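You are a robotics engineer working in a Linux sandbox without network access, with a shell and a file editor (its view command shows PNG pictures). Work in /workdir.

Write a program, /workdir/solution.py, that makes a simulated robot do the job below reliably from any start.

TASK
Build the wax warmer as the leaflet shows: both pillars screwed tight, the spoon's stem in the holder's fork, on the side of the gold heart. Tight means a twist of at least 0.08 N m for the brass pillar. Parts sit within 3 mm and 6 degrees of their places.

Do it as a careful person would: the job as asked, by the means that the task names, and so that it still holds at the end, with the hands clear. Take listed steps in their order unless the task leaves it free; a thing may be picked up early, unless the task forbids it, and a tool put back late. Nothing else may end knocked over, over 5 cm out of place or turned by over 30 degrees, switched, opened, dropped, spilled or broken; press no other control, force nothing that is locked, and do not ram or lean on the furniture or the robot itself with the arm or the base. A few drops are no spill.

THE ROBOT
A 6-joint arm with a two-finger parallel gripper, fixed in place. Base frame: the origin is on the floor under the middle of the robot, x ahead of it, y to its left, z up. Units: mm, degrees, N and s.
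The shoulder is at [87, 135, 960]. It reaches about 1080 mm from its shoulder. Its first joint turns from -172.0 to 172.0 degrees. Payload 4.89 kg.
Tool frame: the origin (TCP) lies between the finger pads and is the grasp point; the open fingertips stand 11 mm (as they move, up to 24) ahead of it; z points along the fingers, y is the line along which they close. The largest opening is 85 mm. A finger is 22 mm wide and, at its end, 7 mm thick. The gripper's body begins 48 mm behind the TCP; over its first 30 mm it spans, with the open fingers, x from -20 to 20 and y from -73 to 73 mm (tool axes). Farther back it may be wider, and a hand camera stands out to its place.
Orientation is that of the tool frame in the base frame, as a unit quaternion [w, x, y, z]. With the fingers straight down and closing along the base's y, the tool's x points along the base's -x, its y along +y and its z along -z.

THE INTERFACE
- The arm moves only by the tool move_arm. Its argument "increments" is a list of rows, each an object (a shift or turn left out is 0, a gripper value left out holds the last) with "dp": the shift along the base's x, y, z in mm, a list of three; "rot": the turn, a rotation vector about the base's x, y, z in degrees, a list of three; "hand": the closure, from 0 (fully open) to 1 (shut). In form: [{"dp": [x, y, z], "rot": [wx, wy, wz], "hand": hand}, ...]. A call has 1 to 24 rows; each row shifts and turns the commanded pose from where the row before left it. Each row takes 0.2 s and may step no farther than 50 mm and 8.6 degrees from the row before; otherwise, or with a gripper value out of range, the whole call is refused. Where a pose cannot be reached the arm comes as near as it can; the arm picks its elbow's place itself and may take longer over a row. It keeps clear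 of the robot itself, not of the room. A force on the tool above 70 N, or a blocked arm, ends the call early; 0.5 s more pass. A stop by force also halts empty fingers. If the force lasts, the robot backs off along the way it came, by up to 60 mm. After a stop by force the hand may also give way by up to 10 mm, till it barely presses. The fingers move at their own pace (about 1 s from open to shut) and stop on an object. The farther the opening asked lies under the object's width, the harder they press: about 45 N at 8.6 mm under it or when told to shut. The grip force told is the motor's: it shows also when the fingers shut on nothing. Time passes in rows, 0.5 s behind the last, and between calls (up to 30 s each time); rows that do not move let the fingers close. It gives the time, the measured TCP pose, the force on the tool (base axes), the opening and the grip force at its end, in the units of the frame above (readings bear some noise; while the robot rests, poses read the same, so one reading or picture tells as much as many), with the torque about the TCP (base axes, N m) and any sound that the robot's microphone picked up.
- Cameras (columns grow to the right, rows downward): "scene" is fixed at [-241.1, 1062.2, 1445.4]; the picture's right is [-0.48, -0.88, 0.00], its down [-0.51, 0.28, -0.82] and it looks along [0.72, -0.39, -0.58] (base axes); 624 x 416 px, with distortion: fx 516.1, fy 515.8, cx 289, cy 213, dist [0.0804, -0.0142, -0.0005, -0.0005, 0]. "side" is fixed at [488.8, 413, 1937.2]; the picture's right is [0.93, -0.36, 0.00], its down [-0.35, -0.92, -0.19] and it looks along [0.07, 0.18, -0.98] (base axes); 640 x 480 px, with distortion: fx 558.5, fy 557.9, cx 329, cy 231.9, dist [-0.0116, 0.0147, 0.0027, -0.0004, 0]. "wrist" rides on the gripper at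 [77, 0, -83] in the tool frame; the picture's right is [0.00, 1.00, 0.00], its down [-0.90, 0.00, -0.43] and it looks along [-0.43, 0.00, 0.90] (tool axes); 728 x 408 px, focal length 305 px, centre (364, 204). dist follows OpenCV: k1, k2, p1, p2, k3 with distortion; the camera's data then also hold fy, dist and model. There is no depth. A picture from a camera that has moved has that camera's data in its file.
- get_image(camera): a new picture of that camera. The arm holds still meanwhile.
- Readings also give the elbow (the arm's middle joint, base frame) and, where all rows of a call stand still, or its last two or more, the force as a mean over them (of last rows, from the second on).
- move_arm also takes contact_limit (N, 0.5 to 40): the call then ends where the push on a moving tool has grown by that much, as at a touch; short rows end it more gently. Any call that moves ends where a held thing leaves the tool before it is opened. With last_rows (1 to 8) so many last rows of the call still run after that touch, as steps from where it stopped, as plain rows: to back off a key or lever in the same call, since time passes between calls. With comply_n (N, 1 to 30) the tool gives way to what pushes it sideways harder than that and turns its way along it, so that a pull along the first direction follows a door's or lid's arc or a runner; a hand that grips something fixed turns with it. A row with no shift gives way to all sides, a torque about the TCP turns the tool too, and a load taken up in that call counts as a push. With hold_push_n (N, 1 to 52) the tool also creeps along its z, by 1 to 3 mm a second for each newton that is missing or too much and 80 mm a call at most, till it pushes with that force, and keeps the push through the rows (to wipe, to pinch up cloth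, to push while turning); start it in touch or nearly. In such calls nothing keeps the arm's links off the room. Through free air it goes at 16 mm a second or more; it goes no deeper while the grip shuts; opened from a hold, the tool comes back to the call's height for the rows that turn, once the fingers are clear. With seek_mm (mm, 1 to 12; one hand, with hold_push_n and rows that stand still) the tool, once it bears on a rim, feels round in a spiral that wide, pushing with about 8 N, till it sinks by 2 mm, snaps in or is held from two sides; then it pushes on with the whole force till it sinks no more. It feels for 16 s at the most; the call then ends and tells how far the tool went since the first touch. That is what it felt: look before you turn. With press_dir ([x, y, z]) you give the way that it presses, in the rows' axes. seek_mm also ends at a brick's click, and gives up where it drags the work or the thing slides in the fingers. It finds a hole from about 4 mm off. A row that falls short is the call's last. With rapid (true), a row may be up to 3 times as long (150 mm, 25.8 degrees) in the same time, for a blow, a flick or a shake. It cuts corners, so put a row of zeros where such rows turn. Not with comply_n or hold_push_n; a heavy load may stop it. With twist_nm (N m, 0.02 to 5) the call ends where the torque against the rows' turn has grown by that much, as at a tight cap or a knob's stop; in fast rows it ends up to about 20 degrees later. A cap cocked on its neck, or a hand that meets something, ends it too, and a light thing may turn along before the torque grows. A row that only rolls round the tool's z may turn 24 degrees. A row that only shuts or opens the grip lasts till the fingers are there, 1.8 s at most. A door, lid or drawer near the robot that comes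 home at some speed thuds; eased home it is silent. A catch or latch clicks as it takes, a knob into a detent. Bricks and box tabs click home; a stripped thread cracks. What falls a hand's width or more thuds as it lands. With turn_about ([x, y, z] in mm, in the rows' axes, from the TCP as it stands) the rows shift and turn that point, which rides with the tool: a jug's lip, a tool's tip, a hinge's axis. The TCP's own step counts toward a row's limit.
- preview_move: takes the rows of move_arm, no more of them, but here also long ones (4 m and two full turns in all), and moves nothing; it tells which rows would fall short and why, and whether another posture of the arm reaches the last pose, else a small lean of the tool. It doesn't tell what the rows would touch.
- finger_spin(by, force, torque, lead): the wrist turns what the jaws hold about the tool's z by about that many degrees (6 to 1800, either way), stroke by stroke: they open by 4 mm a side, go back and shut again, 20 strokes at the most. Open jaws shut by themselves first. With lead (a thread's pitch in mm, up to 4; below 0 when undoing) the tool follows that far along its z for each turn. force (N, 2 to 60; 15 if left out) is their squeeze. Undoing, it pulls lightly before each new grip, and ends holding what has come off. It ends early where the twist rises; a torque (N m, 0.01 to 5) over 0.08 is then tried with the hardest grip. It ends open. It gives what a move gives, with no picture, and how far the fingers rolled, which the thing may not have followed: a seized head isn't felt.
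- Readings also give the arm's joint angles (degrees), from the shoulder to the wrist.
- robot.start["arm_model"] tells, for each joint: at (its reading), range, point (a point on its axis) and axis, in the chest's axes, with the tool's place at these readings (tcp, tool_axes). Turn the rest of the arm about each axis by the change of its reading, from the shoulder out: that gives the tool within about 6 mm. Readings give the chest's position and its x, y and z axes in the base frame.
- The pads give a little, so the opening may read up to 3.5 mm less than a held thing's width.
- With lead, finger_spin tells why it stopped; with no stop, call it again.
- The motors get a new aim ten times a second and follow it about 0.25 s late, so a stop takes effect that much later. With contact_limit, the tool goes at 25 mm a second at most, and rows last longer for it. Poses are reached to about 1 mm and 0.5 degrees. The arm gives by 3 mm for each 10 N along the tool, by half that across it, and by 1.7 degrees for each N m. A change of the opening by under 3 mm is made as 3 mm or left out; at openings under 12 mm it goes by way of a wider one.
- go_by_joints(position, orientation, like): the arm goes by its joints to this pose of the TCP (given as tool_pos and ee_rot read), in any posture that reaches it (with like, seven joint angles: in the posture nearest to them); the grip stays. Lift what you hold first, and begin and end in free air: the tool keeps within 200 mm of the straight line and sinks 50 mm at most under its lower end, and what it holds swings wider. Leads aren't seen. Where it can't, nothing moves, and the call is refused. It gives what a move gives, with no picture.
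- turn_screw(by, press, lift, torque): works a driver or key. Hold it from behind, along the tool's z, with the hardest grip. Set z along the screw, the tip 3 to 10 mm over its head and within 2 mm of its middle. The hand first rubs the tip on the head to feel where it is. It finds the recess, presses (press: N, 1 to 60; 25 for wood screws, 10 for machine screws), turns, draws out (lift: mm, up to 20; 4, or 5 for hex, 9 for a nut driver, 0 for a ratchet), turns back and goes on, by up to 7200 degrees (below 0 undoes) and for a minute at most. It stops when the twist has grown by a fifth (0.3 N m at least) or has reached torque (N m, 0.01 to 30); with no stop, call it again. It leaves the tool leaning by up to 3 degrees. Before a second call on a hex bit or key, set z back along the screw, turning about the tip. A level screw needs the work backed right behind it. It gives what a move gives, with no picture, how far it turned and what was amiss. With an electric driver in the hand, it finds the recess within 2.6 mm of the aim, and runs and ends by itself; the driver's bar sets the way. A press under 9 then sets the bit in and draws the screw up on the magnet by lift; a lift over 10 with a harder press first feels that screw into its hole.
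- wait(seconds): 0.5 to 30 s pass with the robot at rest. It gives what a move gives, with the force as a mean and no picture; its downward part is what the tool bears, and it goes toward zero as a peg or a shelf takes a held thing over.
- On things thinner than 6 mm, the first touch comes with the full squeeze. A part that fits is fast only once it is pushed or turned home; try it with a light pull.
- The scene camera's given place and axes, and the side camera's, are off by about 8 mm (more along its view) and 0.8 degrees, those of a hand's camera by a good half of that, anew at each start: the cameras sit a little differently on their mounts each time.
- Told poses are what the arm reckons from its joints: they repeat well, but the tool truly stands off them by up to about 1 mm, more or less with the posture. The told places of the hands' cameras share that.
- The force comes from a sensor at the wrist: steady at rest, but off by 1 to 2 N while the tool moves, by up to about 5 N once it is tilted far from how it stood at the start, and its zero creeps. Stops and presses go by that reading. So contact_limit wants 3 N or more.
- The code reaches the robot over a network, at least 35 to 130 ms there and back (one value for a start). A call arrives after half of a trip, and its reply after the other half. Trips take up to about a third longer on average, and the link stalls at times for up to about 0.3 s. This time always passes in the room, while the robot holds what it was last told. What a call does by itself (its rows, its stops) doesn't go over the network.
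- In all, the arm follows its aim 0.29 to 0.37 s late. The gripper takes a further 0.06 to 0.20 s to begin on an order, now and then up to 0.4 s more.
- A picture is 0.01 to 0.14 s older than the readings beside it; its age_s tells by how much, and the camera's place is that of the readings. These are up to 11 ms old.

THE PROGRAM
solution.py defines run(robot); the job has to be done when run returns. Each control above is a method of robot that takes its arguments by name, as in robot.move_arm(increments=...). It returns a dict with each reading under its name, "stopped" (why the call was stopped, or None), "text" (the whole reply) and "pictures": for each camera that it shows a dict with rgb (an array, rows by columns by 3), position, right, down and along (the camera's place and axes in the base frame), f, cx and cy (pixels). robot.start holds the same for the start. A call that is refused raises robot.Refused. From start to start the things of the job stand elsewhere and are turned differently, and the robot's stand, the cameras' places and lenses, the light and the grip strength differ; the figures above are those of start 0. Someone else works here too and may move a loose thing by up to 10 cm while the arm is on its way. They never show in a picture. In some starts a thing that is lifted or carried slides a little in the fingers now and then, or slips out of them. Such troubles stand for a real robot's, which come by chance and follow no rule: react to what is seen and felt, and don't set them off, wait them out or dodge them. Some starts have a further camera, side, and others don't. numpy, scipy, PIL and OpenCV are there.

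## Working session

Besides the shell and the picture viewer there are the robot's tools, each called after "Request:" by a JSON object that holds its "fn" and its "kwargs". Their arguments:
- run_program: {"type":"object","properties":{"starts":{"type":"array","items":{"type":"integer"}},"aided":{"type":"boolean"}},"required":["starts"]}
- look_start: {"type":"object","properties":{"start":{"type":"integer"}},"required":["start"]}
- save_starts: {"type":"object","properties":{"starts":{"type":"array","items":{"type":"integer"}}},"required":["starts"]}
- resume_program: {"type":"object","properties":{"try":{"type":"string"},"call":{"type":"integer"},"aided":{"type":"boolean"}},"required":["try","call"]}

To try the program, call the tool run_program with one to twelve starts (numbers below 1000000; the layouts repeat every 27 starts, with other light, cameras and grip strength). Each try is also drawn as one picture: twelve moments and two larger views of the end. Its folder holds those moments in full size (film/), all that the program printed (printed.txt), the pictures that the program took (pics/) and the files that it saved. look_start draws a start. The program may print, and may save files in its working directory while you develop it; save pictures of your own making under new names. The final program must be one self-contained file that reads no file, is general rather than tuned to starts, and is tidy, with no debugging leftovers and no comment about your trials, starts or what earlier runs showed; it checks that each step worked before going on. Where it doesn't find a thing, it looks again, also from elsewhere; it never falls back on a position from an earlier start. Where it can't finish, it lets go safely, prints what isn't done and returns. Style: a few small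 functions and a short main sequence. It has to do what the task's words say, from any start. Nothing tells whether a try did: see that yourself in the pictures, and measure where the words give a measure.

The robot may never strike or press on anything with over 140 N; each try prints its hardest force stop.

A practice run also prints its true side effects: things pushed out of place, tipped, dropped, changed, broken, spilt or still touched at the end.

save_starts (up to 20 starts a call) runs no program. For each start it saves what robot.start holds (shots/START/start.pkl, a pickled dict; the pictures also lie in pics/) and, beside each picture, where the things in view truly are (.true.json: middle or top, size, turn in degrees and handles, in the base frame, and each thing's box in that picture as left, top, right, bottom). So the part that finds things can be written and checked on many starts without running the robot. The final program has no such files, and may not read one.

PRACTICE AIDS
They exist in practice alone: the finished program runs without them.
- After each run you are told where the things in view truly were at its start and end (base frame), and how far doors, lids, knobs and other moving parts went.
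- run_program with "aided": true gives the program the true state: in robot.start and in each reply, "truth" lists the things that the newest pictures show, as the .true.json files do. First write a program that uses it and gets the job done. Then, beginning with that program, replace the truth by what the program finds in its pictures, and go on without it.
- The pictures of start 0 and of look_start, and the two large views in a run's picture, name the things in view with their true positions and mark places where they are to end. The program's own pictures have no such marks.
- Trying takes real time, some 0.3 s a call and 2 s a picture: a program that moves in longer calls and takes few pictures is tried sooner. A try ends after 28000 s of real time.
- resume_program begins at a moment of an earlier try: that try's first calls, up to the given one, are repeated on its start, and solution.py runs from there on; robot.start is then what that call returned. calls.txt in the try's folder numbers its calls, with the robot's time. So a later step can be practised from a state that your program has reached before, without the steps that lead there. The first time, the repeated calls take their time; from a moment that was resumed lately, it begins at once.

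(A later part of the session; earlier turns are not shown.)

```bash
cd /workdir && cat src/b3_sight.py
```

```text
# ---------------------------------------------------------------- sight

# Weights on the logarithms of red, green and blue: steps in these sums are free of exposure and colour cast.
COLOURS = {"dark": (0, -0.3, 0), "bright": (0, 0.3, 0), "pale": (-0.75, 0, 1),
           "brass": (-0.5, 1.1, -0.6), "red": (1, -1.6, 0.6), "wine": (0.45, -0.9, 0.27)}

SURE, LIKELY, FAINT = 0.66, 0.5, 0.35  # shares of an outline that the pictures bear out


class View:
    """A picture, with its camera's pose and what is in the way: the fingers (with a margin in mm), and patches."""

    def __init__(self, picture, mount=pose(), fingers=(), margin=1):
        self.fingers = [ConvexHull(piece).equations - [0, 0, 0, margin] for piece in fingers]
        self.camera = frame(picture["position"], picture["along"], picture["right"]) @ mount
        self.focal, self.centre = picture["f"], np.array([picture["cx"], picture["cy"]])
        self.bulge = picture.get("dist", [0])[0]
        logs = cv2.GaussianBlur(np.log(np.float32(picture["rgb"]) + 12), (0, 0), 0.6)
        self.shades = {colour: logs @ np.float32(weights) for colour, weights in COLOURS.items()}
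        glint = np.clip((cv2.blur(picture["rgb"][..., 1], (3, 3)) - 170.0) / 40, 0, 1)
        closed = cv2.morphologyEx(self.shades["brass"], cv2.MORPH_CLOSE, disc(6))
        self.shades["brass"] += glint * (closed - self.shades["brass"])
        self.clear = np.pad(np.ones(np.subtract(logs.shape[:2], 8), np.float32), 4)

    def project(self, points):
        local = apply(inv(self.camera), points)
        flat = local[..., :2] / np.maximum(local[..., 2:], 5)
        return flat * (1 + self.bulge * np.sum(flat ** 2, -1, keepdims=True)) * self.focal + self.centre

    def shows(self, points):
        shown = sample(self.clear, self.project(points)) > 0.5
        for faces in self.fingers:
            near, far = (at @ faces[:, :3].T + faces[:, 3] for at in (spot(self.camera), points))
            crossing = near / (near - far)
            shown &= np.where(far < near, crossing, 0).max(-1) > np.where(far < near, 1, crossing).min(-1)
        return shown

    def cover(self, pieces, margin=4):
        for piece in pieces:
            hull = cv2.convexHull(np.int32(self.project(piece)))
            cv2.fillConvexPoly(self.clear, hull, 0)
            cv2.polylines(self.clear, [hull], True, 0, 2 * margin)
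        return self

    def outline(self, pieces):
        """Points on the pieces' joint silhouette, their pixels, and the outward normals there."""
        points = np.concatenate(pieces)
        pixels = self.project(points)
        corner, size = pixels.min(0) - 4, np.ptp(pixels, axis=0) + 8
        zoom = min(3, 1200 / size.max())
        inside = np.zeros(np.int32(size[::-1] * zoom) + 1, np.uint8)
        drawn, ends, done = np.float32((pixels - corner) * zoom), [], 0
        for piece in pieces:
            hull = done + cv2.convexHull(drawn[done:done + len(piece)], returnPoints=False)[:, 0]
            cv2.fillConvexPoly(inside, np.int32(drawn[hull] * 16), 1, shift=4)
            ends += zip(hull, [*hull[1:], hull[0]])
            done += len(piece)
        first, last = np.transpose(ends)
        run = np.r_[0, np.cumsum(norm(pixels[last] - pixels[first], axis=1))]
        edge, part = np.divmod(np.interp(np.arange(0.1, run[-1], 2), run, np.arange(len(run))), 1)
        first, last = first[np.int32(edge)], last[np.int32(edge)]
        normals = (pixels[last] - pixels[first]) @ [[0, -1], [1, 0]]
        normals /= norm(normals, axis=1, keepdims=True) + 1e-9
        points = points[first] + part[:, None] * (points[last] - points[first])
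        pixels = self.project(points)
        keep = ~sample(inside, (pixels + np.multiply.outer([0.8, 2], normals) - corner) * zoom).any(0)
        return points[keep], pixels[keep], normals[keep]

    def edges(self, colour, pixels, normals, reach):
        """How far along each normal the colour ends, and how plain that edge is (0 to 1)."""
        offsets = np.arange(-reach - 1, reach + 1.1, 0.25)
        profiles = sample(self.shades[colour], pixels[:, None] + offsets[:, None] * normals[:, None])
        slopes = -4 * gaussian_filter1d(profiles, 2.5, axis=1, order=1, mode="nearest")
        best = np.argmax(slopes * np.exp(-0.4 * (offsets / reach) ** 2), axis=1)
        return offsets[best], np.clip(slopes[np.arange(len(best)), best] / 0.04 - 0.3, 0, 1)


def disc(radius):
    return cv2.getStructuringElement(cv2.MORPH_ELLIPSE, (2 * radius + 1,) * 2)


def sample(image, pixels):
    return map_coordinates(image, [pixels[..., 1], pixels[..., 0]], order=1)


def fit(views, part, guess, slack=(30, 30), reaches=(8, 6, 4, 3, 2, 2), calibrate=False):
    """Moves the part from the guess (slack: mm, degrees) till its outlines lie on the pictures' edges.

    Returns its pose and the share of its outline that is borne out. With calibrate, the views' cameras
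    move as well, all alike on their mounts. The unknowns are the part's shift and turn, the camera's,
    and for each outline how much blur swells it.
    """
    T, swells = guess, np.eye(len(part.looks))
    stiffness = 1 / np.r_[np.repeat([*slack, *((10, 2) if calibrate else (1e-4, 1e-4))], 3), [0.4] * len(swells)]
    for reach in reaches:
        middle, rows = spot(T, part.middle), []
        for view in views:
            for swell, (colour, pieces) in zip(swells, part.looks):
                points, pixels, normals = view.outline(moved(T, pieces))
                local = apply(inv(view.camera), points)
                pull = np.c_[view.focal * normals, np.sum(normals * (view.centre - pixels), 1)] / local[:, 2:]
                push = pull @ view.camera[:3, :3].T
                rows.append(np.c_[push, np.radians(np.cross(points - middle, push)),
                                  -pull, -np.radians(np.cross(local, pull)), np.tile(swell, (len(points), 1)),
                                  np.transpose(view.edges(colour, pixels, normals, reach)), view.shows(points)])
        rows = np.concatenate(rows)
        J, (offsets, plain, clear) = rows[:, :-3], rows[:, -3:].T
        strayed, step = np.zeros((2, len(stiffness)))
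        strayed[:6] = np.r_[middle - spot(guess, part.middle), turn_of(T @ inv(guess))]
        for scale in reach * np.array([1, 0.5, 0.3, 0.3]):
            weights = clear * plain / (1 + ((offsets - J @ step) / scale) ** 2) ** 2 / reach
            step = np.linalg.solve(J.T * weights @ J + np.diag(stiffness ** 2),
                                   J.T * weights @ offsets - stiffness ** 2 * strayed)
        T = pose(middle + step[:3], step[3:6]) @ pose(-middle) @ T
        for view in views if calibrate else []:
            view.camera = view.camera @ pose(step[6:9], step[9:12])
    return T, np.sum(clear * plain * (np.abs(offsets - J @ step) < 1)) / np.sum(np.maximum(clear, 0.1))


def sightings(views, part, floor, places):
    """Yields poses at which the part, lying on the floor, looks like the pictures: the best first.

    The places are a grid of points in the floor's frame, 2 mm apart.
    """
    points = apply(floor, places)
    pixels = [view.project(points) for view in views]
    weights = [view.shows(points) / norm(points - spot(view.camera), axis=-1) ** 12 for view in views]
    total = np.sum(weights, 0)
    yaws = np.arange(0, 360, 10 if part is not LIGHT else 360)
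    scores = np.zeros((len(yaws), *total.shape), np.float32)
    for colour, pieces in part.looks:
        plan = sum(sample(view.shades[colour], at) * weight for view, at, weight in zip(views, pixels, weights))
        plan = plan / np.maximum(total, 1e-60)
        plan = np.float32(np.where(total > 0, plan, np.median(plan[total > 0])))
        for score, yaw in zip(scores, yaws):
            inside = np.zeros((131, 131), np.float32)
            for piece in moved(turn(Z, yaw) @ part.rest, pieces):
                cv2.fillConvexPoly(inside, cv2.convexHull(np.int32(piece[:, :2] * 8 + 65 * 16)), 1, shift=4)
            around = cv2.dilate(inside, disc(4)) - inside
            score += cv2.filter2D(plan, -1, inside / inside.sum() - around / around.sum())
    best = scores.max(0) * (total > 0)
    while best.max() > 0:
        cell = np.unravel_index(np.argmax(best), best.shape)
        yield floor @ pose(places[cell] * [1, 1, 0], yaws[np.argmax(scores[:, *cell])] * Z) @ part.rest
        best[norm(places - places[cell], axis=-1) < 10 + part.size / 5] = 0


def grid(xs, ys, z):
    return np.stack(np.meshgrid(np.arange(*xs, 2.0), np.arange(*ys, 2.0), [z]), -1)[:, :, 0]


def best_fit(views, part, guess, tries=14):
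    """Like fit, but also from poses round the best one so far, some of them turned end for end."""
    random = np.random.default_rng(0)
    best, best_support = guess, 0
    for k in range(tries):
        middle = spot(best, part.middle)
        shake = random.normal(0, [4, 4, 4, 14, 14, 4]) * (k > 1)
        start = pose(middle + shake[:3], shake[3:]) @ turn(Z, 180 * (k % 4 == 1)) @ pose(-middle) @ best
        T, support = fit(views, part, start, reaches=(10, 8, 6, 4, 3, 3, 2, 2)[3 * (k % 3 == 0):])
        if support > best_support and abs(T[2, 2] - guess[2, 2]) < 0.7 and abs(T[2, 3] - guess[2, 3]) < 30:
            best, best_support = T, support
    return best, best_support


def search(views, part, floor, places):
    """The part's likeliest pose on this floor, and the share of its outline that is borne out."""
    best = None, 0
    for guess in islice(sightings(views, part, floor, places), 8):
        showing = [view for view in views if view.shows(apply(guess, [part.middle]))[0]] or views
        best = max(best, best_fit(showing, part, guess), key=lambda found: found[1])
        if best[1] > SURE:
            break
    return best
```

```bash
cd /workdir && cat src/c_arm.py src/d_room.py
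```

```text
# ---------------------------------------------------------------- the arm

class Kinematics:
    """The arm's joints, from the model that the robot gives of itself."""

    def __init__(self, start):
        model = start["arm_model"]
        self.live = [i for i, axis in enumerate(model["axis"]) if np.any(axis)]
        self.rest, self.range, self.axes, points = (
            np.array(model[key])[self.live] for key in ("at", "range", "axis", "point"))
        self.points = points + start["chest position"]
        self.tool = frame(np.add(model["tcp"], start["chest position"]),
                          model["tool_axes"][2], model["tool_axes"][0])

    def forward(self, joints):
        """Tool poses, and each joint's point and axis, for a stack of joint angles."""
        T, points, axes = np.eye(4), [], []
        for point, axis, change in zip(self.points, self.axes, (joints - self.rest).T):
            T = T @ pose(point) @ turn(axis, change) @ pose(-point)
            points.append(spot(T, point))
            axes.append(T[:, :3, :3] @ axis)
        return T @ self.tool, np.stack(points, 1), np.stack(axes, 1)

    def inverse(self, goals):
        """Joint angles for a stack of tool poses, and which of them lie well within reach."""
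        goals = np.asarray(goals)
        bearing = lambda T: np.degrees(np.arctan2(T[..., 1, 3], T[..., 0, 3]))
        joints = np.tile([0.0, 45, 70, 110, 90, 0], (len(goals), 1))
        joints[:, 0] = bearing(goals) - 7
        for step in range(25):
            T, points, axes = self.forward(joints)
            if step == 0:
                side = np.swapaxes(T[:, :3, :3], 1, 2) @ goals[:, :3, :3]
                joints[:, 5] = np.degrees(np.arctan2(side[:, 1, 0] - side[:, 0, 1], side[:, 0, 0] + side[:, 1, 1]))
                continue
            error = np.c_[spot(goals) - spot(T), 200 * np.radians(turn_of(goals @ inv(T)))]
            J = np.concatenate([np.cross(axes, spot(T)[:, None] - points), 200 * axes], 2)
            change = np.linalg.solve(J @ np.swapaxes(J, 1, 2) + 25 * np.eye(6), J @ error[..., None])
            joints += np.clip(np.degrees(change[..., 0]), -20, 20)
            joints[:, 2] = np.maximum(joints[:, 2], 8)
        joints[:, 5] = (joints[:, 5] + 180) % 360 - 180
        low, high = self.range[:, 0] + [5, 5, 14, 5, 0, 5], self.range[:, 1] - 5
        low[4], high[4] = 28, 140  # beyond these the wrist lines up, or the hand meets the forearm
        return joints, (norm(error, axis=1) < 0.5) & np.all((low < joints) & (joints < high), 1)


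class Arm:
    """Moves the tool, and keeps its commanded pose (aim) and the last readings."""

    def __init__(self, robot):
        self.robot, self.kin = robot, Kinematics(robot.start)
        self.note(robot.start)

    def note(self, reply):
        w, x, y, z = reply["ee_rot"]
        self.aim = self.tool = pose(reply["tool_pos"], Rotation.from_quat([x, y, z, w]).as_rotvec(degrees=True))
        self.reply, self.opening = reply, reply["opening"]

    def move(self, *goals, step=45, opening=None, **options):
        """Goes through these poses along straight lines; False if the arm stopped or fell short."""
        rows, last = [], self.aim
        for goal in goals:
            shift, swing = spot(goal) - spot(last), turn_of(goal @ inv(last))
            count = int(np.ceil(max(norm(shift) / step, norm(swing) / 8.3, 1)))
            rows += [{"dp": (shift / count).tolist(), "rot": (swing / count).tolist()}] * count
            last = goal
        if opening is not None:
            rows[0] = {**rows[0], "hand": float(np.clip(1 - opening / 85, 0, 1))}
        for first in range(0, len(rows), 24):
            batch = rows[first:first + 24]
            if any(goal is not self.aim for goal in goals):
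                if "would fall short" in (preview := self.robot.preview_move(increments=batch)):
                    raise Trouble(preview["text"])
            self.note(self.robot.move_arm(increments=batch, **options))
            if self.reply["stopped"] or any(key.startswith("out of reach") for key in self.reply):
                'contact_limit' in options or 'seek_mm' in options or say('   halt', brief(self.reply))  #dev
                return False
        self.aim = last
        return True

    def go(self, *goals, **options):
        if not self.move(*goals, **options):
            raise Trouble(self.reply["stopped"] or "it is out of reach")

    def route(self, goal):
        """Poses from the aim to the goal with the joints turning evenly, never below the straight line."""
        (first, last), _ = self.kin.inverse([self.aim, goal])
        for count in range(2, 200):
            path = self.kin.forward(np.linspace(first, last, count))[0]
            path[:, 2, 3] = np.maximum(path[:, 2, 3], np.linspace(self.aim[2, 3], goal[2, 3], count))
            path[0], path[-1] = self.aim, goal
            if (norm(np.diff(spot(path), axis=0), axis=1).max() < 38
                    and norm(turn_of(path[1:] @ inv(path[:-1])), axis=1).max() < 8.2):
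                return path
        raise Trouble("there is no way to that pose")

    def grip(self, opening):
        self.move(self.aim, opening=opening)
        return self.opening

    def settle(self):
        self.note(self.robot.wait(seconds=0.5))


# ---------------------------------------------------------------- room for the hand

CAMERA = frame([77, 0, -84], [-0.431, 0, 0.902], Y)
BODY = (box((-22, 22), (-45, 45), (-100, -45)) + box((63, 100), (-25, 25), (-117, -80))
        + box((-56, 66), (-19, 19), (-121, -82)) + prism(circle(43, count=8), -90, -190))
WRIST = np.concatenate([circle(72 * np.cos(dip), -72 * np.sin(dip), count=10) for dip in (0, 0.6, 1.2)])
GAPS = {11: 0, 5: -5}  # how much wider than a part the fingers open to take it, and what that is worth
RELEASE = 22  # and to let it go
OPEN = 85
MARGINS = {1: 0, 2: 4, 4: 8, 7: 10, 12: 11}  # room round the hand in mm, and what it is worth
Plan = namedtuple("Plan", "worth grasp goal grip opening", defaults=[None] * 4)


def hand(*openings):
    """Points all over the gripper, in the tool frame."""
    pieces = BODY + [piece for opening in openings for piece in fingers(opening)]
    lines = [np.linspace(piece[:, None], piece[None], 6).reshape(-1, 3) for piece in pieces]
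    return np.unique(np.concatenate(lines).round(1), axis=0)


def backed(tool, distance=40):
    """The tool drawn back from what it holds: half upwards, half along its fingers."""
    way = Z - tool[..., :3, 2]
    tool = tool.copy()
    tool[..., :3, 3] += distance * way / norm(way, axis=-1, keepdims=True)
    return tool


def lean(tools):
    """What it costs to have the fingers lean from the vertical."""
    tilt = angle(tools[..., :3, 2], -Z)
    return np.where(tilt < 75, (tilt / 25) ** 2, np.inf)


class Room:
    """How high things stand round the site, on a millimetre grid, once for each of the margins."""

    def __init__(self, kin, site, pieces):
        self.kin, self.to_grid = kin, pose([750, 600, 0]) @ inv(site)
        heights = np.full((1100, 1500), DESK, np.float32)
        for piece in sorted(moved(self.to_grid, pieces), key=lambda piece: piece[:, 2].max()):
            cv2.fillConvexPoly(heights, cv2.convexHull(np.int32(piece[:, :2].round())), float(piece[:, 2].max()))
        self.heights = {margin: cv2.dilate(heights, disc(margin)) for margin in MARGINS}

    def sunk(self, points, margin):
        """For each of a stack of point sets, how deep it lies under the heights."""
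        x, y, z = apply(self.to_grid, points).T
        return np.max(self.heights[margin][np.int32(y + 0.5).clip(0, 1099), np.int32(x + 0.5).clip(0, 1499)] - z, 0)

    def body(self, tools, points):
        """The points (tool frame) and the wrist at each tool pose, and whether the arm gets there."""
        joints, reached = self.kin.inverse(tools)
        wrist = (self.kin.forward(joints)[1][:, 3:5, None] + WRIST).reshape(len(tools), -1, 3)
        return np.concatenate([apply(tools, points), wrist], 1), reached

    def ease(self, tools, points):
        """How well each tool pose would do: roomy and upright is good, and -inf stands for not at all."""
        ease = np.full(len(tools), -np.inf)
        free = np.flatnonzero((lean(tools) < np.inf) & (self.sunk(apply(tools, points[points[:, 2] > 5]), 1) < 0))
        for batch in np.array_split(free, len(free) // 200 + 1) if len(free) else []:
            (low, reached), (high, left) = (self.body(T, points) for T in (tools[batch], backed(tools[batch])))
            swept = np.concatenate([low, 0.7 * low + 0.3 * high], 1)
            for margin, worth in MARGINS.items():
                ease[batch[reached & left & (self.sunk(swept, margin) < 0)]] = worth
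        return ease - lean(tools)

    def plan(self, part, lies, goals):
        """The best way to take the part, as it lies, to one of the goals."""
        goals = np.array([goal @ turn(Z, spin) for goal in goals for spin in range(0, 360, 15 if part.round else 360)])
        best, roomy = Plan(-np.inf), max(MARGINS.values())
        for grip, gap in product(part.grips, GAPS):
            takes, worth = lies @ grip.tools, grip.worth + GAPS[gap]
            to_come = roomy - np.min([lean(goal @ grip.tools) for goal in goals], 0)
            hopeful = worth + roomy - lean(takes) + to_come > best.worth
            worth[~hopeful] = -np.inf
            worth[hopeful] += self.ease(takes[hopeful], hand(grip.width, grip.width + gap))
            points = hand(grip.width, grip.width + RELEASE)
            for k in np.argsort(-worth - to_come)[:30]:
                if worth[k] + to_come[k] > best.worth:
                    total = worth[k] + self.ease(goals @ grip.tools[k], points)
                    if total.max() > best.worth:
                        best = Plan(total.max(), grip.tools[k], goals[np.argmax(total)], grip, grip.width + gap)
        return best
```

```bash
cd /workdir && cat src/e_job.py src/x_dev.py
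```

```text
# ---------------------------------------------------------------- looking about

Thing = namedtuple("Thing", "part lies")
PLACES = grid((-480, 520), (-330, 200), 10)


def tidied(part, lies):
    """The pose with a round part's x axis pointing down, or along the base's x where the part stands upright."""
    return frame(spot(lies), lies[:3, 2], 0.2 * X - Z) if part.round else lies


def in_place(part, lies, goal):
    swing = angle(lies[:3, 2], goal[:3, 2]) if part.round else norm(turn_of(lies @ inv(goal)))
    return norm(spot(lies, part.middle) - spot(goal, part.middle)) < 2.8 and swing < 6


class Workplace:
    """Knows where the base and the parts are, and moves the hand among them."""

    def __init__(self, robot, missing):
        self.robot, self.arm, self.mount = robot, Arm(robot), pose()
        self.missing, self.built, self.loose, self.held = list(missing), [], [], None
        scene = View(robot.start["pictures"]["scene"]).camera
        middle = spot(scene) + scene[:3, 2] * (BASE_HEIGHT - scene[2, 3]) / scene[2, 2]
        self.set_base(frame(middle, Z, np.cross(middle, Z)))

    def set_base(self, base):
        base = frame(spot(base), Z, base[:3, 0])
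        self.built = [Thing(part, base @ inv(self.base) @ lies) for part, lies in self.built]
        self.base = base
        self.site = self.base @ turn(Z, 180 * (self.base[:3, 1] @ spot(base) < 0))
        self.remap()

    def remap(self, *more):
        pieces = moved(self.site, STANDS + BACKDROP + BASE.pieces)
        for part, lies in [*self.built, *self.loose, *more]:
            pieces += moved(lies, part.pieces)
        self.room = Room(self.arm.kin, self.site, pieces)

    def bulk(self):
        """Points all over the hand and what it holds, in the tool frame."""
        points = hand(self.arm.opening)
        return np.r_[points, apply(self.held.lies, self.held.part.corners[::3])] if self.held else points

    def travel(self, goal, opening=None):
        """Takes the hand to the goal, over whatever stands in the way."""
        path = self.arm.route(goal)
        lifts = maximum_filter1d(self.room.sunk(self.room.body(path, self.bulk())[0], 12) + 12, 3).clip(0)
        path = [raised(tool, lift) for tool, lift in zip(path, lifts)]
        self.arm.go(*path[:1] * 2 * int(lifts[0] > 0), *path[1:], *[path[-1], goal] * int(lifts[-1] > 0), opening=opening)

    def picture(self):
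        self.arm.settle()
        return View(self.robot.get_image(camera="wrist")["pictures"]["wrist"], self.mount,
                    moved(self.arm.tool, fingers(self.arm.opening)), 1 if spot(self.mount).any() else 7)

    def look(self, target, distance, yaw=0, pitch=25):
        """A picture of the target from about this far; with no yaw, from the robot's side."""
        tools = np.array([
            pose(target, turn_of(self.site)) @ turn(Z, 180 + yaw * share) @ turn(X, 188 - pitch - flatter)
            @ pose(-distance * farther * Z) @ turn(X, -8) @ inv(CAMERA)
            for flatter, farther, share in product((0, 8, 16, 24, 32), (1, 1.25, 1.5), (1, 0.5))])
        points, reached = self.room.body(tools, hand(OPEN))
        free = reached & (self.room.sunk(points, 12) < -12)
        if not free.any():
            raise Trouble("there is no room to look from")
        self.travel(tools[np.argmax(free)], OPEN)
        return self.picture()

    def overview(self, yaw=0):
        return [self.look(spot(self.site, [x, -abs(yaw), BOARD]), 380, yaw) for x in (-230, 0, 230)]

    def find_base(self):
        """Finds the base, and from it how the camera sits on the hand."""
        for shift in (0 * X, -250 * X, 250 * X, -250 * Y):
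            view = self.look(spot(self.site, shift), 400)
            base, support = search([view], BASE, self.site @ pose(shift), grid((-300, 300), (-300, 300), 0))
            say('base first', support, spot(base), turn_of(base))  #dev
            if support > LIKELY and angle(base[:3, 2], Z) < 12:
                break
        else:
            raise Trouble("the base is nowhere to be seen")
        self.set_base(base)
        views = self.overview()
        views += [self.look(spot(base), 200, *way) for way in ((100, 25), (45, 48), (0, 17), (-45, 48), (-100, 25))]
        told = views[0].camera
        base, support = fit(views, BASE, self.base, reaches=(12, 10, 8, 6, 4, 3, 2, 2, 2), calibrate=True)
        if support < LIKELY:
            raise Trouble("the pictures of the base do not agree")
        self.mount = inv(told) @ views[0].camera
        self.set_base(base)
        say('base', support, spot(base), turn_of(base), 'mount', spot(self.mount), turn_of(self.mount), err(BASE, base))  #dev

    def survey(self, yaw):
        """Notes the likeliest place of each part that is still missing."""
        views = self.overview(yaw)
        taken = moved(self.site, BACKDROP) + [piece for part, lies in self.built for piece in moved(lies, part.pieces)]
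        self.loose = []
        for part in sorted(self.missing, key=[SPOON, HOLDER, LIGHT, PILLAR].index):
            lies, support = search([view.cover(taken, 1) for view in views], part, raised(self.site, BOARD), PLACES)
            say('  survey', part.name, support, err(part, lies))  #dev
            if support > FAINT:
                self.loose.append(Thing(part, tidied(part, lies)))
                taken = moved(lies, part.pieces)
        self.remap()

    def sight_base(self, views, thing):
        """The base's pose in these pictures, where the thing and what is built hide some of it."""
        for view, (part, lies) in product(views, [*self.built, thing]):
            view.cover(moved(lies, part.pieces), 2)
        base, support = fit(views, BASE, self.base, (0.3, 0.1), (5, 3, 2, 2))
        say('  base now', support, rel(self.base, base), err(BASE, base))  #dev
        return base if support > FAINT else self.base

    def inspect(self, part, guess):
        """The part's pose, from two close pictures of where it is thought to be; None if it isn't there."""
        views = [self.look(spot(guess, part.middle), 195, yaw) for yaw in (-45, 45)]
        lies, support = best_fit(views, part, guess)
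        if support > LIKELY and norm(spot(lies) - spot(self.base)) < 90:
            self.set_base(self.sight_base(views, Thing(part, lies)))
        say('  inspect', part.name, support, err(part, lies), rel(self.base, lies))  #dev
        return tidied(part, lies) if support > LIKELY else None

    def find(self, part, goal):
        """The pose of a loose part of this kind; of two, the one that is easier to bring to the goal."""
        for yaw in (0, 40, -40):
            self.survey(yaw)
            for thing in sorted((thing for thing in self.loose if thing.part is part), key=lambda t: norm(spot(t.lies) - spot(goal))):
                lies = self.inspect(*thing)
                if lies is not None:
                    self.loose = [other for other in self.loose if other is not thing]
                    return lies
        raise Trouble("it is nowhere to be seen")


# ---------------------------------------------------------------- handling the parts

class Job(Workplace):
    def plan(self, part, lies, goal):
        """How to bring the part to the goal; if that is awkward, how to lay it down where it is easier to take."""
        self.remap()
        plans = [self.room.plan(part, lies, [goal])]
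        if plans[0].worth < 15:
            spots = [self.site @ pose([x, -190, DESK]) @ turn(Z, -90 * part.round) @ part.rest for x in (0, -120, 120, -240, 240)]
            free = [T for T in spots if self.room.sunk(apply(T, part.corners * [3, 3, 1])[None] * [1, 1, 0] + spot(T) * Z, 12) < 0]
            if norm(spot(lies) - spot(free[0])) > 40:
                plans.append(self.room.plan(part, lies, free[:1]))
        plan = max(plans, key=lambda plan: plan.worth)
        if plan.grasp is None:
            raise Trouble("there is no room for the hand")
        say('  plan', [p.worth for p in plans], 'staged' * (plan is not plans[0]), 'tilt', angle((lies @ plan.grasp)[:3, 2], -Z), angle((plan.goal @ plan.grasp)[:3, 2], -Z), 'open', plan.opening, 'grasp', spot(plan.grasp), 'tool x', plan.grasp[:3, 0])  #dev
        return plan, plan is plans[0]

    def take(self, part, lies, plan):
        self.travel(backed(lies @ plan.grasp), plan.opening)
        now, support = fit([self.picture()], part, lies, (0.3, 0.3), (4, 3, 2, 2))
        say('  last look', support, rel(lies, now))  #dev
        if support < FAINT or norm(spot(now, part.middle) - spot(lies, part.middle)) > 3:
            raise Trouble("it has moved")
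        tool = now @ plan.grasp
        self.arm.go(tool, step=4, contact_limit=6)
        self.arm.grip(plan.grip.shut)
        say('  gripped', brief(self.arm.reply))  #dev
        if abs(self.arm.opening - plan.grip.width + 1) > 3.5:
            raise Trouble("the fingers did not close on it as they should")
        self.held = Thing(part, inv(plan.grasp))
        self.arm.go(backed(tool), step=15)

    def line_up(self, goal):
        """Hovers over the goal, sees how the part sits in the fingers, and gives the tool's pose for the goal."""
        part = self.held.part
        self.travel(raised(goal, part.entry + 10) @ inv(self.held.lies))
        view = self.picture()
        lies, support = fit([view], part, self.arm.tool @ self.held.lies, (0.5, 1))
        say('  in hand', support, rel(self.arm.tool @ self.held.lies, lies), 'prior', err(part, self.arm.tool @ self.held.lies), 'fit', err(part, lies))  #dev
        if support > FAINT:
            self.held = Thing(part, inv(self.arm.tool) @ lies)
        return self.sight_base([view], Thing(part, lies)) @ inv(self.base) @ goal @ inv(self.held.lies)

    def lower(self, tool, entry):
        """Lowers the held part till it touches, and gives how far it then stands above where it should."""
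        self.arm.go(raised(tool, entry + 4), step=4)
        self.arm.move(raised(tool, -4), step=1, contact_limit=4)
        say('  lowered', rel(tool, self.arm.tool, True), brief(self.arm.reply))  #dev
        return self.arm.tool[2, 3] - tool[2, 3]

    def put(self, goal, fitted):
        part = self.held.part
        if fitted:
            tool = self.line_up(goal)
        else:
            tool = goal @ inv(self.held.lies)
            self.travel(raised(tool, 20))
        if self.lower(tool, part.entry) > 2.5 and fitted:
            self.arm.move(*[self.arm.aim] * 8, hold_push_n=7, comply_n=2, press_dir=[0, 0, -1])
            self.arm.note(self.arm.reply)
            say('  pressed', rel(tool, self.arm.tool, True), brief(self.arm.reply))  #dev
        if self.arm.tool[2, 3] - tool[2, 3] > 2.5 and fitted:
            self.arm.move(*[self.arm.aim] * 3, hold_push_n=8, seek_mm=4, press_dir=[0, 0, -1])
            self.arm.note(self.arm.reply)
            say('  sought', rel(tool, self.arm.tool, True), brief(self.arm.reply))  #dev
        self.let_go()

    def let_go(self):
        self.arm.grip(min(self.arm.opening + RELEASE, OPEN))
        self.held = None
        self.arm.move(backed(self.arm.aim), step=15)

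    def tighten(self, goal):
        """Screws down the pillar that stands at the goal."""
        tool = pose(spot(goal, [0, 0, 66]), turn_of(self.site)) @ frame([0, 0, 0], -Z, -Y)
        self.travel(raised(tool, 40), 34)
        self.arm.settle()
        self.arm.go(tool, step=4, contact_limit=5)
        for _ in range(3):
            self.arm.note(self.robot.finger_spin(by=1800, force=20, torque=0.25, lead=1.25))
            say('  spun', rel(tool, self.arm.tool, True), brief(self.arm.reply))  #dev
            if "twist" in (self.arm.reply["stopped"] or ""):
                break
        else:
            raise Trouble("it does not get tight")
        self.arm.go(raised(self.arm.aim, 45), step=15)

    def bring(self, part, goal):
        """Takes the part to the goal, as often as needed, and gives the pose in which it ends."""
        lies = self.find(part, goal)
        for _ in range(4):
            plan, direct = self.plan(part, lies, goal)
            self.take(part, lies, plan)
            self.put(plan.goal, direct)
            self.remap(Thing(part, plan.goal))
            lies = self.inspect(part, plan.goal)
            if lies is None:
                raise Trouble("it is not where it was put")
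            self.remap(Thing(part, lies))
            if in_place(part, lies, goal):
                return lies
        raise Trouble("it will not go into its place")

    def install(self, part, place):
        for _ in range(3):
            try:
                goal = self.base @ pose(place)
                say(part.name)  #dev
                if part is PILLAR:
                    self.bring(part, raised(goal, 5.5))
                    self.tighten(raised(self.base @ pose(place), 5.5))
                    self.inspect(part, goal)
                else:
                    self.bring(part, goal)
                self.built.append(Thing(part, self.base @ pose(place)))
                self.missing.remove(part)
                return
            except Trouble as trouble:
                print(f"The {part.name}: {trouble}.")
                self.let_go()
        raise Trouble(f"the {part.name} is not in its place")


STEPS = [(LIGHT, [0, 0, -5]), (PILLAR, [50, 0, 0]), (PILLAR, [-50, 0, 0]), (HOLDER, [0, 0, 55]), (SPOON, [0, 0, 61.7])]


def run(robot):
    robot = spy(robot)  #dev
    job = Job(robot, [part for part, _ in STEPS])
    try:
        job.find_base()
        for part, place in STEPS:
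            job.install(part, place)
    except (Trouble, robot.Refused) as trouble:
        print(f"Not done: {', '.join(part.name for part in job.missing)} ({trouble}).")
    summary()  #dev
import pickle, sys
np.set_printoptions(precision=2,suppress=True,linewidth=250)
DEV={'n':0,'truth':{},'job':None,'calls':0}
def say(*a):
    _print(f"[{DEV['calls']}/p{DEV['n']}]",*[('%.2f'%x if isinstance(x,float) else np.array(x) if isinstance(x,list) else x) for x in a],file=open('log.txt','a'),flush=True)
def brief(o):
    return ' | '.join(l for l in o['text'].split('\n') if not l.startswith(('chest','elbow','joints allow','ee_rot','joint angles','tool_pos','mean force','wrist_torque','time')))[:330].replace('the force on the tool changed by as much as was asked; the commanded pose now lies on the row\'s line, as far along as the tool got','CONTACT')
def rel(A,B,world=False):
    D=inv(A)@B
    if world: return 'd%s r%s'%((spot(B)-spot(A)).round(1),turn_of(B@inv(A)).round(1))
    return 'd%s r%s'%(spot(D).round(1),turn_of(D).round(1))
def err(part,T):
    if T is None: return 'none'
    c=[t for t in DEV['truth'].values() if part.name in t['name'] and (part is not SPOON or 'holder' not in t['name'])]
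    if not c: return 'at%s'%spot(T,part.middle).round(0)
    t=min(c,key=lambda t:norm(spot(T,part.middle)-t['centre'])+1e-3*(DEV['n']-t['n'])+5*(t['n']!=DEV['n']))
    return 'e%s tilt %.0f/%.0f'%((spot(T,part.middle)-t['centre']).round(1),angle(T[:3,2],Z),t['tilt'])
class spy:
    def __init__(s,r): s.r=r; s.start=r.start; s.Refused=r.Refused
    def __getattr__(s,name):
        def f(**k):
            o=getattr(s.r,name)(**k); DEV['calls']+=1
            if name=='get_image':
                DEV['n']+=1
                for t in o.get('truth',[]): t['n']=DEV['n']; DEV['truth'][t['name'],tuple(t['centre'])]=t
                j=sys._getframe(1).f_locals.get('self')
                if j is not None:
                    d=dict(o,tool=j.arm.tool,opening=j.arm.opening,mount=j.mount,base=j.base,site=j.site,held=j.held and (j.held.part.name,j.held.lies),
                       built=[(p.name,T) for p,T in j.built],loose=[(p.name,T) for p,T in j.loose],who=[sys._getframe(i).f_code.co_name for i in (2,3)])
                    pickle.dump(d,open(f"p{DEV['n']}.pkl",'wb'))
            elif name=='finger_spin': pass
            elif any(k.startswith(('sound','heard')) for k in o): say('   SOUND',brief(o))
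            return o
        return f
_print=print
def print(*a): say('!!',*a); _print(*[str(x)[:110] for x in a])
def summary(): _print('calls',DEV['calls'],'pics',DEV['n'])
```

```bash
cd /workdir && cat off.py ed.py t13.py t16.py t10.py && ls runs runs/019 | head -80
```

```text
"""offline harness"""
import glob,pickle,sys,time,os
os.environ['OMP_NUM_THREADS']='1';os.environ['OPENBLAS_NUM_THREADS']='1'
for f in sorted(glob.glob('/workdir/src/[a-e]*.py')): exec(compile(open(f).read(),f,'exec'))
from mont import mont
cv2.setNumThreads(1)
np.set_printoptions(precision=2,suppress=True,linewidth=190)
RUNS={int(r.split('start')[1]):r for r in sorted(glob.glob('runs/01[123]_start*'),key=lambda r:int(r.split('start')[1]))}
NOM=frame([77,0,-84],[-0.431,0,0.902],Y)
def O(r,n): return pickle.load(open(f'{r}/{n}.pkl','rb'))
def V(r,n,mount=pose()):
    o=O(r,n); v=View(o['pictures']['wrist'],mount); v.rgb=o['pictures']['wrist']['rgb']; v.o=o
    v.cover(moved(o['tool'],fingers(o['opening'])),4 if mount[0,3] else 22); return v
def truth(r,name):
    s={}
    for n in('survey0','survey1','survey2'):
        for t in O(r,n)['truth']:
            if t['name'].endswith(name): s[tuple(np.round(t['centre']))]=t
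    return list(s.values())
def draw(v,items,S=3,pad=12,crop=True):
    im=v.rgb[...,::-1].copy(); im[v.clear<.5]=im[v.clear<.5]//2+np.uint8([70,0,0]); A=[]
    im=cv2.resize(im,None,fx=S,fy=S,interpolation=cv2.INTER_CUBIC)
    for part,T in items:
        for c,p in part.looks:
            W,P,_=v.outline(moved(T,p)); P=P[v.shows(W)]; A.append(P)
            for u in P:
                x,y=np.round((u+.5)*S-.5).astype(int); im[y:y+1+(S>2),x:x+1+(S>2)]=(255,255,0)
    A=np.concatenate(A)
    if not crop or not len(A): return im
    lo=np.maximum((A.min(0)-pad)*S,0).astype(int); hi=((A.max(0)+pad)*S).astype(int)
    return im[lo[1]:hi[1],lo[0]:hi[0]]
def pmap(f,keys):
    import multiprocessing as mp
    with mp.get_context('fork').Pool(2) as p: return p.map(f,list(keys),1)
def say(*a): print(*a)

PART={p.name:p for p in(SPOON,HOLDER,LIGHT,PILLAR,BASE)}
def R(n): return f'/workdir/runs/{n}' if 'start' in n else sorted(glob.glob(f'/workdir/runs/{n}*'))[0]
def PV(r,n,mount=None):
    o=O(R(r),f'p{n}'); M=o['mount'] if mount is None else mount; v=View(o['pictures']['wrist'],M,moved(o['tool'],fingers(o['opening'])),1 if spot(M).any() else 7); v.rgb=o['pictures']['wrist']['rgb']; v.o=o
    return v
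def show(r,n,S=1,crop=False,base=True,extra=()):
    v=PV(r,n); o=v.o; it=[(BASE,o['base'])]*base+[(PART[a],T) for a,T in o['built']+o['loose']]+list(extra)
    if o['held']: it.append((PART[o['held'][0]],o['tool']@o['held'][1]))
    return draw(v,it,S,crop=crop)
def sub(f,a,b,n=1):
    f='/workdir/src/'+f; s=open(f).read(); assert s.count(a)==n,(f,a,s.count(a)); open(f,'w').write(s.replace(a,b))
from off import *
import re
def entries(run,pat):
    for d in sorted(glob.glob(f'runs/{run}_start*'),key=lambda d:int(d.split('start')[1])):
        for l in open(d+'/log.txt'):
            if re.search(pat,l): yield d.split('/')[1]+'/',int(re.search(r'/p(\d+)',l).group(1)),l
if __name__=='__main__':
    ims=[];lab=[]
    for d,n,l in entries(sys.argv[1],'in hand'):
        v=PV(d,n); o=v.o
        if o['held'][0]!=sys.argv[2]: continue
        print(d,l[:170],end='' if len(l)<170 else '\n')
        im=draw(v,[(PART[o['held'][0]],o['tool']@o['held'][1])],1,crop=False)
        ims.append(im[150:400,294:434] if sys.argv[2]=='pillar' else im[:,224:504]); lab.append(d.split('start')[1]+str(n))
    mont(ims,8 if sys.argv[2]=='pillar' else 5,'v/a.png',1.35 if sys.argv[2]=='pillar' else 1,lab)
from t14 import *
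def inhand(name,variants,slacks,verbose=False,runs=('019',)):
    C=[(d,n,PV(d,n)) for r in runs for d,n,l in entries(r,'in hand')]; C=[c for c in C if c[2].o['held'][0]==name]
    for (label,part),slack in product(variants.items(),slacks):
        A=[]
        for d,n,v in C:
            o=v.o; T0=o['tool']@o['held'][1]; T,q=fit([v],part,T0,slack); t=tru(o,part,T)
            if q>.5 and t:
                e=spot(T,TRUEMID[part.name])-t['centre']; x=o['tool'][:3,0]*[1,1,0]; x/=norm(x)
                A.append([e@x,e@np.cross(Z,x),e[2]-(o['base'][2,3]-775),angle(T[:3,2],Z)-t['tilt'],q])
                if verbose: print(d,n,np.array(A[-1]),spot(inv(o['tool'])@T)-spot(o['held'][1]))
        print(f'{name} {label} {slack} n{len(A)} {np.mean(A,0)} {np.std(A,0)}',flush=True)
def spoon(end,start=55,r=15.6,z=0):
    return Part('spoon',[("red", moved(turn(X, 90), lathe([(1.8, 20), (1.8, start)])+ lathe([(3.7, start), (6, start+3), (6, end-7), (4.3, end)]))), ("wine", [circle(r,z)])])
if __name__=='__main__':
    inhand('tea light',{'now':LIGHT},[(.1,.1),(.3,1),(1,1)]); inhand('tea light',{'now':LIGHT},[(3,3)],True)
    inhand('spoon',{e:spoon(e) for e in (111,110,109)},[(.3,.5),(1,2)])
    ims=[]
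    for d,n in (('019_start0',57),('019_start0',58),('019_start12',57),('019_start12',58)):
        v=PV(d,n); ims.append(draw(v,[(SPOON,v.o['base']@pose([0,0,61.7]))],3,8))
    mont(ims,2,'v/a.png')
from t5 import *
F=pickle.load(open('fine.pkl','rb'))
GOALS=[(LIGHT,[0,0,-5]),(PILLAR,[50,0,5.5]),(PILLAR,[-50,0,5.5]),(HOLDER,[0,0,55]),(SPOON,[0,0,61.7])]
def tidy(part,T):
    if part is LIGHT and T[2,2]>.99: T=pose(spot(T,part.middle)-part.middle)
    return frame(spot(T),T[:3,2],.01*X-Z) if part.round else T
def desc(p,T,part): 
    dep=(p.grip.worth[np.argmin(np.abs(p.grip.tools-p.grasp).sum((1,2)))])
    return '%4.1f t%2.0f/%2.0f o%d'%(p.worth,angle((T@p.grasp)[:3,2],-Z),angle((p.goal@p.grasp)[:3,2],-Z),p.opening) if p.grasp is not None else 'NONE'
def one(s):
    kin=Kinematics(pickle.load(open(f'shots/{s}/start.pkl','rb'))); B=level(CAL[s][0]); loose=[(PARTS[n],tidy(PARTS[n],T)) for n,T,T2,_,_ in F[s]]; built=[]; out=f'{s:2d}'; t0=time.time()
    for part,g in GOALS:
        R=[]
        for i,(p,T) in enumerate(loose):
            if p is not part: continue
            room=Room(kin,B,moved(B,STANDS+BACKDROP+BASE.pieces)+[q for j,(p2,T2) in enumerate(loose+built) if j!=i for q in moved(T2,p2.pieces)])
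            R.append((room.plan(part,T,[B@pose(g)]),i,room))
        p,i,room=max(R,key=lambda r:r[0].worth); T=loose.pop(i)[1]; built.append((part,B@pose(g)))
        if p.worth<15:
            out+=f' |{part.name[:2]} '+(desc(p,T,part) if p.grasp is not None else 'NONE')
            st=B@pose([0,-200,DESK])@turn(Z,-90*(part is PILLAR))@part.rest
            p=room.plan(part,T,[st]); out+=' stage '+(desc(p,T,part) if p.grasp is not None else 'NONE')
            p=room.plan(part,tidy(part,st),[B@pose(g)]); out+=' then %.0f'%p.worth
    print(out,'%.0fs'%(time.time()-t0),flush=True)
if __name__=='__main__': pmap(one,RUNS)
runs:
003_start2
004_start2
005_start2
006_start2
007_start2
008_start2
009_start2
010_start2
011_start20
012_start0
012_start1
012_start10
012_start11
012_start12
012_start13
012_start15
012_start16
012_start3
012_start5
012_start7
012_start9
013_start14
013_start17
013_start18
013_start19
013_start21
013_start22
013_start23
013_start24
013_start25
013_start4
013_start6
013_start8
014_start2
015_start2
016_start2
017_start2
018_start2
019_start0
019_start1
019_start10
019_start11
019_start12
019_start3
019_start4
019_start5
019_start6
019_start7
019_start8
019_start9ls: cannot access 'runs/019': No such file or directory
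```

```bash
cd /workdir && ls runs/019* | head; cat runs/018/log.txt | cut -c1-260
```

```text
runs/019_start0:
calls.txt
film
film.png
log.txt
p1.pkl
p10.pkl
p11.pkl
p12.pkl
p13.pklcat: runs/018/log.txt: No such file or directory
```

```bash
cd /workdir && cat runs/019_start0/log.txt | cut -c1-240; nproc; free -g; df -h /workdir | tail -1
```

```text
[4/p1] base first 0.88 [630.77 619.11 785.1 ] [ -1.04  -0.52 -45.18]
[36/p9] base 0.77 [634.   619.17 776.44] [ -0.39  -0.01 -45.04] mount [-1.52 -5.62  8.91] [-0.61 -0.11  0.06] e[1.  0.2 1.4] tilt 0/0
[36/p9] tea light
[48/p12]   survey spoon 0.91 e[ 1.7  0.5 -0.5] tilt 13/12
[48/p12]   survey holder 0.70 e[ 4.3  2.2 -0.7] tilt 2/0
[48/p12]   survey tea light 1.00 e[1.7 0.1 1.3] tilt 19/18
[48/p12]   survey pillar 0.79 e[ 1.6  1.3 -0.4] tilt 79/86
[48/p12]   survey pillar 0.54 e[0.6 0.1 1.7] tilt 88/87
[56/p14]   inspect tea light 0.99 e[1.2 0.9 1.5] tilt 18/18 d[-311.8  -12.2  -19.3] r[  6.8 -17.3 -40.7]
[56/p14]   plan [27.15]  tilt 4.00 15.00 open 49 grasp [-4.51 -2.61 30.95] tool x [-0.84 -0.48 -0.26]
[60/p15]   last look 1.00 d[-0.2  0.4  0.1] r[ 0. -0. -0.]
[63/p15]   gripped force: [-0.5, 1.2, 0.4] | opening: 37.6 | finger_force: 10.2
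[69/p16]   in hand 0.93 d[-0.1 -0.1 -0.2] r[ 0.5 -0.7  0. ] prior e[ 0.3 -0.2  2.2] tilt 0/0 fit e[ 0.  -0.2  2. ] tilt 1/0
[69/p16]   base now 0.79 d[ 0.1 -0.2 -0.1] r[-0.1  0.1  0. ] e[ 0.9 -0.1  1.3] tilt 0/0
[73/p16]   lowered d[-0.2  0.2  1.1] r[ 0.2 -0.2 -0. ] force: [-0.4, 1.2, -0.2] | opening: 37.6 | finger_force: 10.2 | stopped in row 10: CONTACT
[84/p18]   base now 0.71 d[ 0.1 -0.2 -0. ] r[ 0. -0. -0.] e[ 1.  -0.   1.4] tilt 0/0
[84/p18]   inspect tea light 1.00 e[1.3 0.  3. ] tilt 1/0 d[ 0.1  0.2 -3.2] r[  -1.5   -0.6 -178.3]
[84/p18] pillar
[96/p21]   survey spoon 0.89 e[ 1.6  0.4 -0.1] tilt 13/12
[96/p21]   survey holder 0.69 e[ 4.8  2.4 -0.9] tilt 2/0
[96/p21]   survey pillar 0.84 e[6.6 8.3 1.9] tilt 93/86
[96/p21]   survey pillar 0.52 e[1.1 0.7 1.7] tilt 88/87
[104/p23]   inspect pillar 0.90 e[ 0.2 -0.1  1.9] tilt 89/87 d[-122.7   10.9   -6.1] r[-110.5   -5.2  106.7]
[104/p23]   plan [16.54]  tilt 21.32 70.00 open 26 grasp [-19.94   0.    47.26] tool x [0.34 0.   0.94]
[108/p24]   last look 0.87 d[ 0.1 -0.2 -0.1] r[-0.2 -0.1 -0. ]
[111/p24]   gripped force: [0.1, 1.5, 1.5] | opening: 16.0 | finger_force: 45.1
[119/p25]   in hand 0.28 d[1.1 0.2 0.2] r[ 0.2 -1.1  0. ] prior e[-0.8  0.1 -3. ] tilt 0/1 fit e[-0.4  0.2 -2.8] tilt 1/1
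[119/p25]   base now 0.16 d[-0.  -0.1 -0. ] r[-0.  0. -0.] e[ 0.9 -0.1  1.4] tilt 0/0
[123/p25]   lowered d[ 0.3 -0.1  0.5] r[-0.   0.1 -0.1] force: [-0.5, 2.0, -0.7] | opening: 16.0 | finger_force: 45.3 | stopped in row 12: CONTACT
[136/p27]   base now 0.69 d[-0.1 -0.   0. ] r[-0. -0. -0.] e[0.9 0.  1.5] tilt 0/0
[136/p27]   inspect pillar 0.89 e[0.6 1.1 2.3] tilt 1/0 d[49.4  0.2  6.3] r[   0.7    0.7 -137.6]
[142/p27]   spun d[-0.8  0.1 -2.6] r[   1.1    0.8 -160.5] force: [-0.7, 0.3, -0.4] | opening: 34.4 | finger_force: 0.0 | fingers rolled: 1060.0 | strokes: 7
[143/p27]   spun d[-0.8 -0.1 -3.5] r[  0.8  -0.3 -22.1] force: [-0.2, 0.1, -0.1] | opening: 34.4 | finger_force: 0.1 | fingers rolled: 389.0 | strokes: 5 | stopped: the twist at the wrist rose to the torque asked for
[153/p29]   base now 0.70 d[0. 0. 0.] r[-0. -0. -0.] e[0.9 0.1 1.5] tilt 0/0
[153/p29]   inspect pillar 0.86 e[0.5 0.9 2.6] tilt 0/0 d[49.5 -0.2  1.6] r[ 0.3 -0.4 12. ]
[153/p29] pillar
[165/p32]   survey spoon 0.91 e[ 1.6 -0.1  0. ] tilt 12/12
[165/p32]   survey holder 0.69 e[ 4.6  2.6 -0.9] tilt 3/0
[165/p32]   survey pillar 0.84 e[1.6 1.2 0.4] tilt 81/86
[173/p34]   inspect pillar 0.85 e[0.5 0.6 1.3] tilt 86/86 d[-228.2   95.9   -8.2] r[ 72.6  48.6 -26.5]
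[173/p34]   plan [21.49]  tilt 26.51 60.00 open 26 grasp [-16.95   2.08  43.86] tool x [ 0.5  -0.06  0.87]
[177/p35]   last look 0.91 d[-0.1  0.2 -0.1] r[0.2 0.  0. ]
[180/p35]   gripped force: [0.8, -0.4, 1.0] | opening: 16.0 | finger_force: 44.9
[186/p36]   in hand 0.74 d[0.4 0.3 0.5] r[0.8 0.9 0. ] prior e[ 0.2  0.3 -0.1] tilt 0/0 fit e[1.1 0.4 0.5] tilt 1/0
[186/p36]   base now 0.77 d[-0.1 -0.  -0.2] r[ 0.  0. -0.] e[0.8 0.1 1.3] tilt 0/0
[190/p36]   lowered d[-0.5 -0.1 -1.3] r[ 0.2  0.2 -0. ] force: [-0.9, 0.7, -1.0] | opening: 16.0 | finger_force: 44.7 | stopped in row 12: CONTACT
[203/p38]   base now 0.69 d[-0.2 -0.1 -0.2] r[ 0.  0. -0.] e[0.8 0.1 1.3] tilt 0/0
[203/p38]   inspect pillar 0.84 e[1.3 0.3 0.6] tilt 1/0 d[-50.2  -0.    4.8] r[ 0.6  0.2 56.2]
[209/p38]   spun d[-0.6 -0.3 -2. ] r[   0.     0.  -150.1] force: [-0.5, 0.3, -0.3] | opening: 34.0 | finger_force: 0.1 | fingers rolled: 1050.0 | strokes: 7
[210/p38]   spun d[-0.9  0.1 -2.8] r[-0.5 -0.6 -2.6] force: [-0.3, 0.4, -0.6] | opening: 33.6 | finger_force: 0.1 | fingers rolled: 384.0 | strokes: 6 | stopped: the twist at the wrist rose to the torque asked for
[220/p40]   base now 0.71 d[-0.  0. -0.] r[-0. -0. -0.] e[0.8 0.2 1.3] tilt 0/0
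[220/p40]   inspect pillar 0.80 e[0.4 0.1 1.8] tilt 1/0 d[-50.   -0.1   1. ] r[ 0.4  0.5 -2.7]
[220/p40] holder
[232/p43]   survey spoon 0.88 e[ 1.8  0.5 -0.6] tilt 13/12
[232/p43]   survey holder 0.69 e[ 4.9  3.  -1. ] tilt 2/0
[240/p45]   inspect holder 0.69 e[3.1 2.  3.4] tilt 1/0 d[165.7  20.4  -5.9] r[ 1.   0.4 -0.1]
[240/p45]   plan [29.]  tilt 1.09 0.00 open 59 grasp [-0.    0.   19.67] tool x [-0.71  0.71 -0.  ]
[244/p46]   last look 0.71 d[-0.6  0.3 -0.4] r[-0.   0.  -0.1]
[247/p46]   gripped force: [-0.6, 1.0, -0.3] | opening: 47.2 | finger_force: 43.4
[253/p47]   in hand 0.82 d[ 0.6  0.4 -0.6] r[-0.7 -0.4  0.3] prior e[1.9 1.7 2.1] tilt 0/1 fit e[2.6 1.6 1.6] tilt 1/1
[253/p47]   base now 0.48 d[ 0.3  0.  -0.1] r[ 0.  0. -0.] e[ 1.  -0.1  1.2] tilt 0/0
[257/p47]   lowered d[-0.1  0.2  0.9] r[ 0.1 -0.2  0.2] force: [-0.2, 0.9, -0.1] | opening: 47.2 | finger_force: 43.4 | stopped in row 17: CONTACT
[268/p49]   base now 0.66 d[ 0.2  0.  -0.1] r[ 0. -0.  0.] e[0.9 0.  1.2] tilt 0/0
[268/p49]   inspect holder 0.70 e[2.7 1.8 0.1] tilt 1/0 d[ 0.  -0.2 53.9] r[ 0.9  0.1 -0. ]
[268/p49] spoon
[280/p52]   survey spoon 0.89 e[ 1.9  0.6 -0.5] tilt 13/12
[288/p54]   inspect spoon 0.88 e[1.2 0.  0.7] tilt 13/12 d[284.8  -9.2  -0.6] r[14.3 -0.7 73.2]
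[288/p54]   plan [29.99]  tilt 8.47 10.00 open 23 grasp [ -0.   -65.    16.99] tool x [-0.   -0.98  0.17]
[292/p55]   last look 0.75 d[-0.1  0.1 -0.1] r[-0.1  0.  -0. ]
[295/p55]   gripped force: [-0.2, 0.0, -0.1] | opening: 12.4 | finger_force: 44.9
[301/p56]   in hand 0.66 d[ 0.2  0.3 -0.5] r[-0.2  0.1  0. ] prior e[0.  0.2 1.7] tilt 0/2 fit e[0.4 0.3 1.4] tilt 0/2
[301/p56]   base now 0.65 d[ 0.1 -0.  -0.1] r[-0. -0.  0.] e[ 1.  -0.1  1.1] tilt 0/0
[305/p56]   lowered d[-0.1  0.2  1. ] r[ 0.2 -0.4 -0. ] force: [-0.1, 0.6, 1.5] | opening: 12.4 | finger_force: 44.6 | stopped in row 20: CONTACT
[316/p58]   base now 0.75 d[ 0.2  0.  -0. ] r[ 0. -0. -0.] e[ 1.1 -0.1  1.2] tilt 0/0
[316/p58]   inspect spoon 0.82 e[0.5 0.4 1.8] tilt 1/0 d[ 0.2  0.4 62.3] r[-0.4 -1.2 -0.4]
2
               total        used        free      shared  buff/cache   available
Mem:               3           0           3           0           0           3
Swap:              0           0           0
/dev/vda        252G  3.8G   78G   5% /
```

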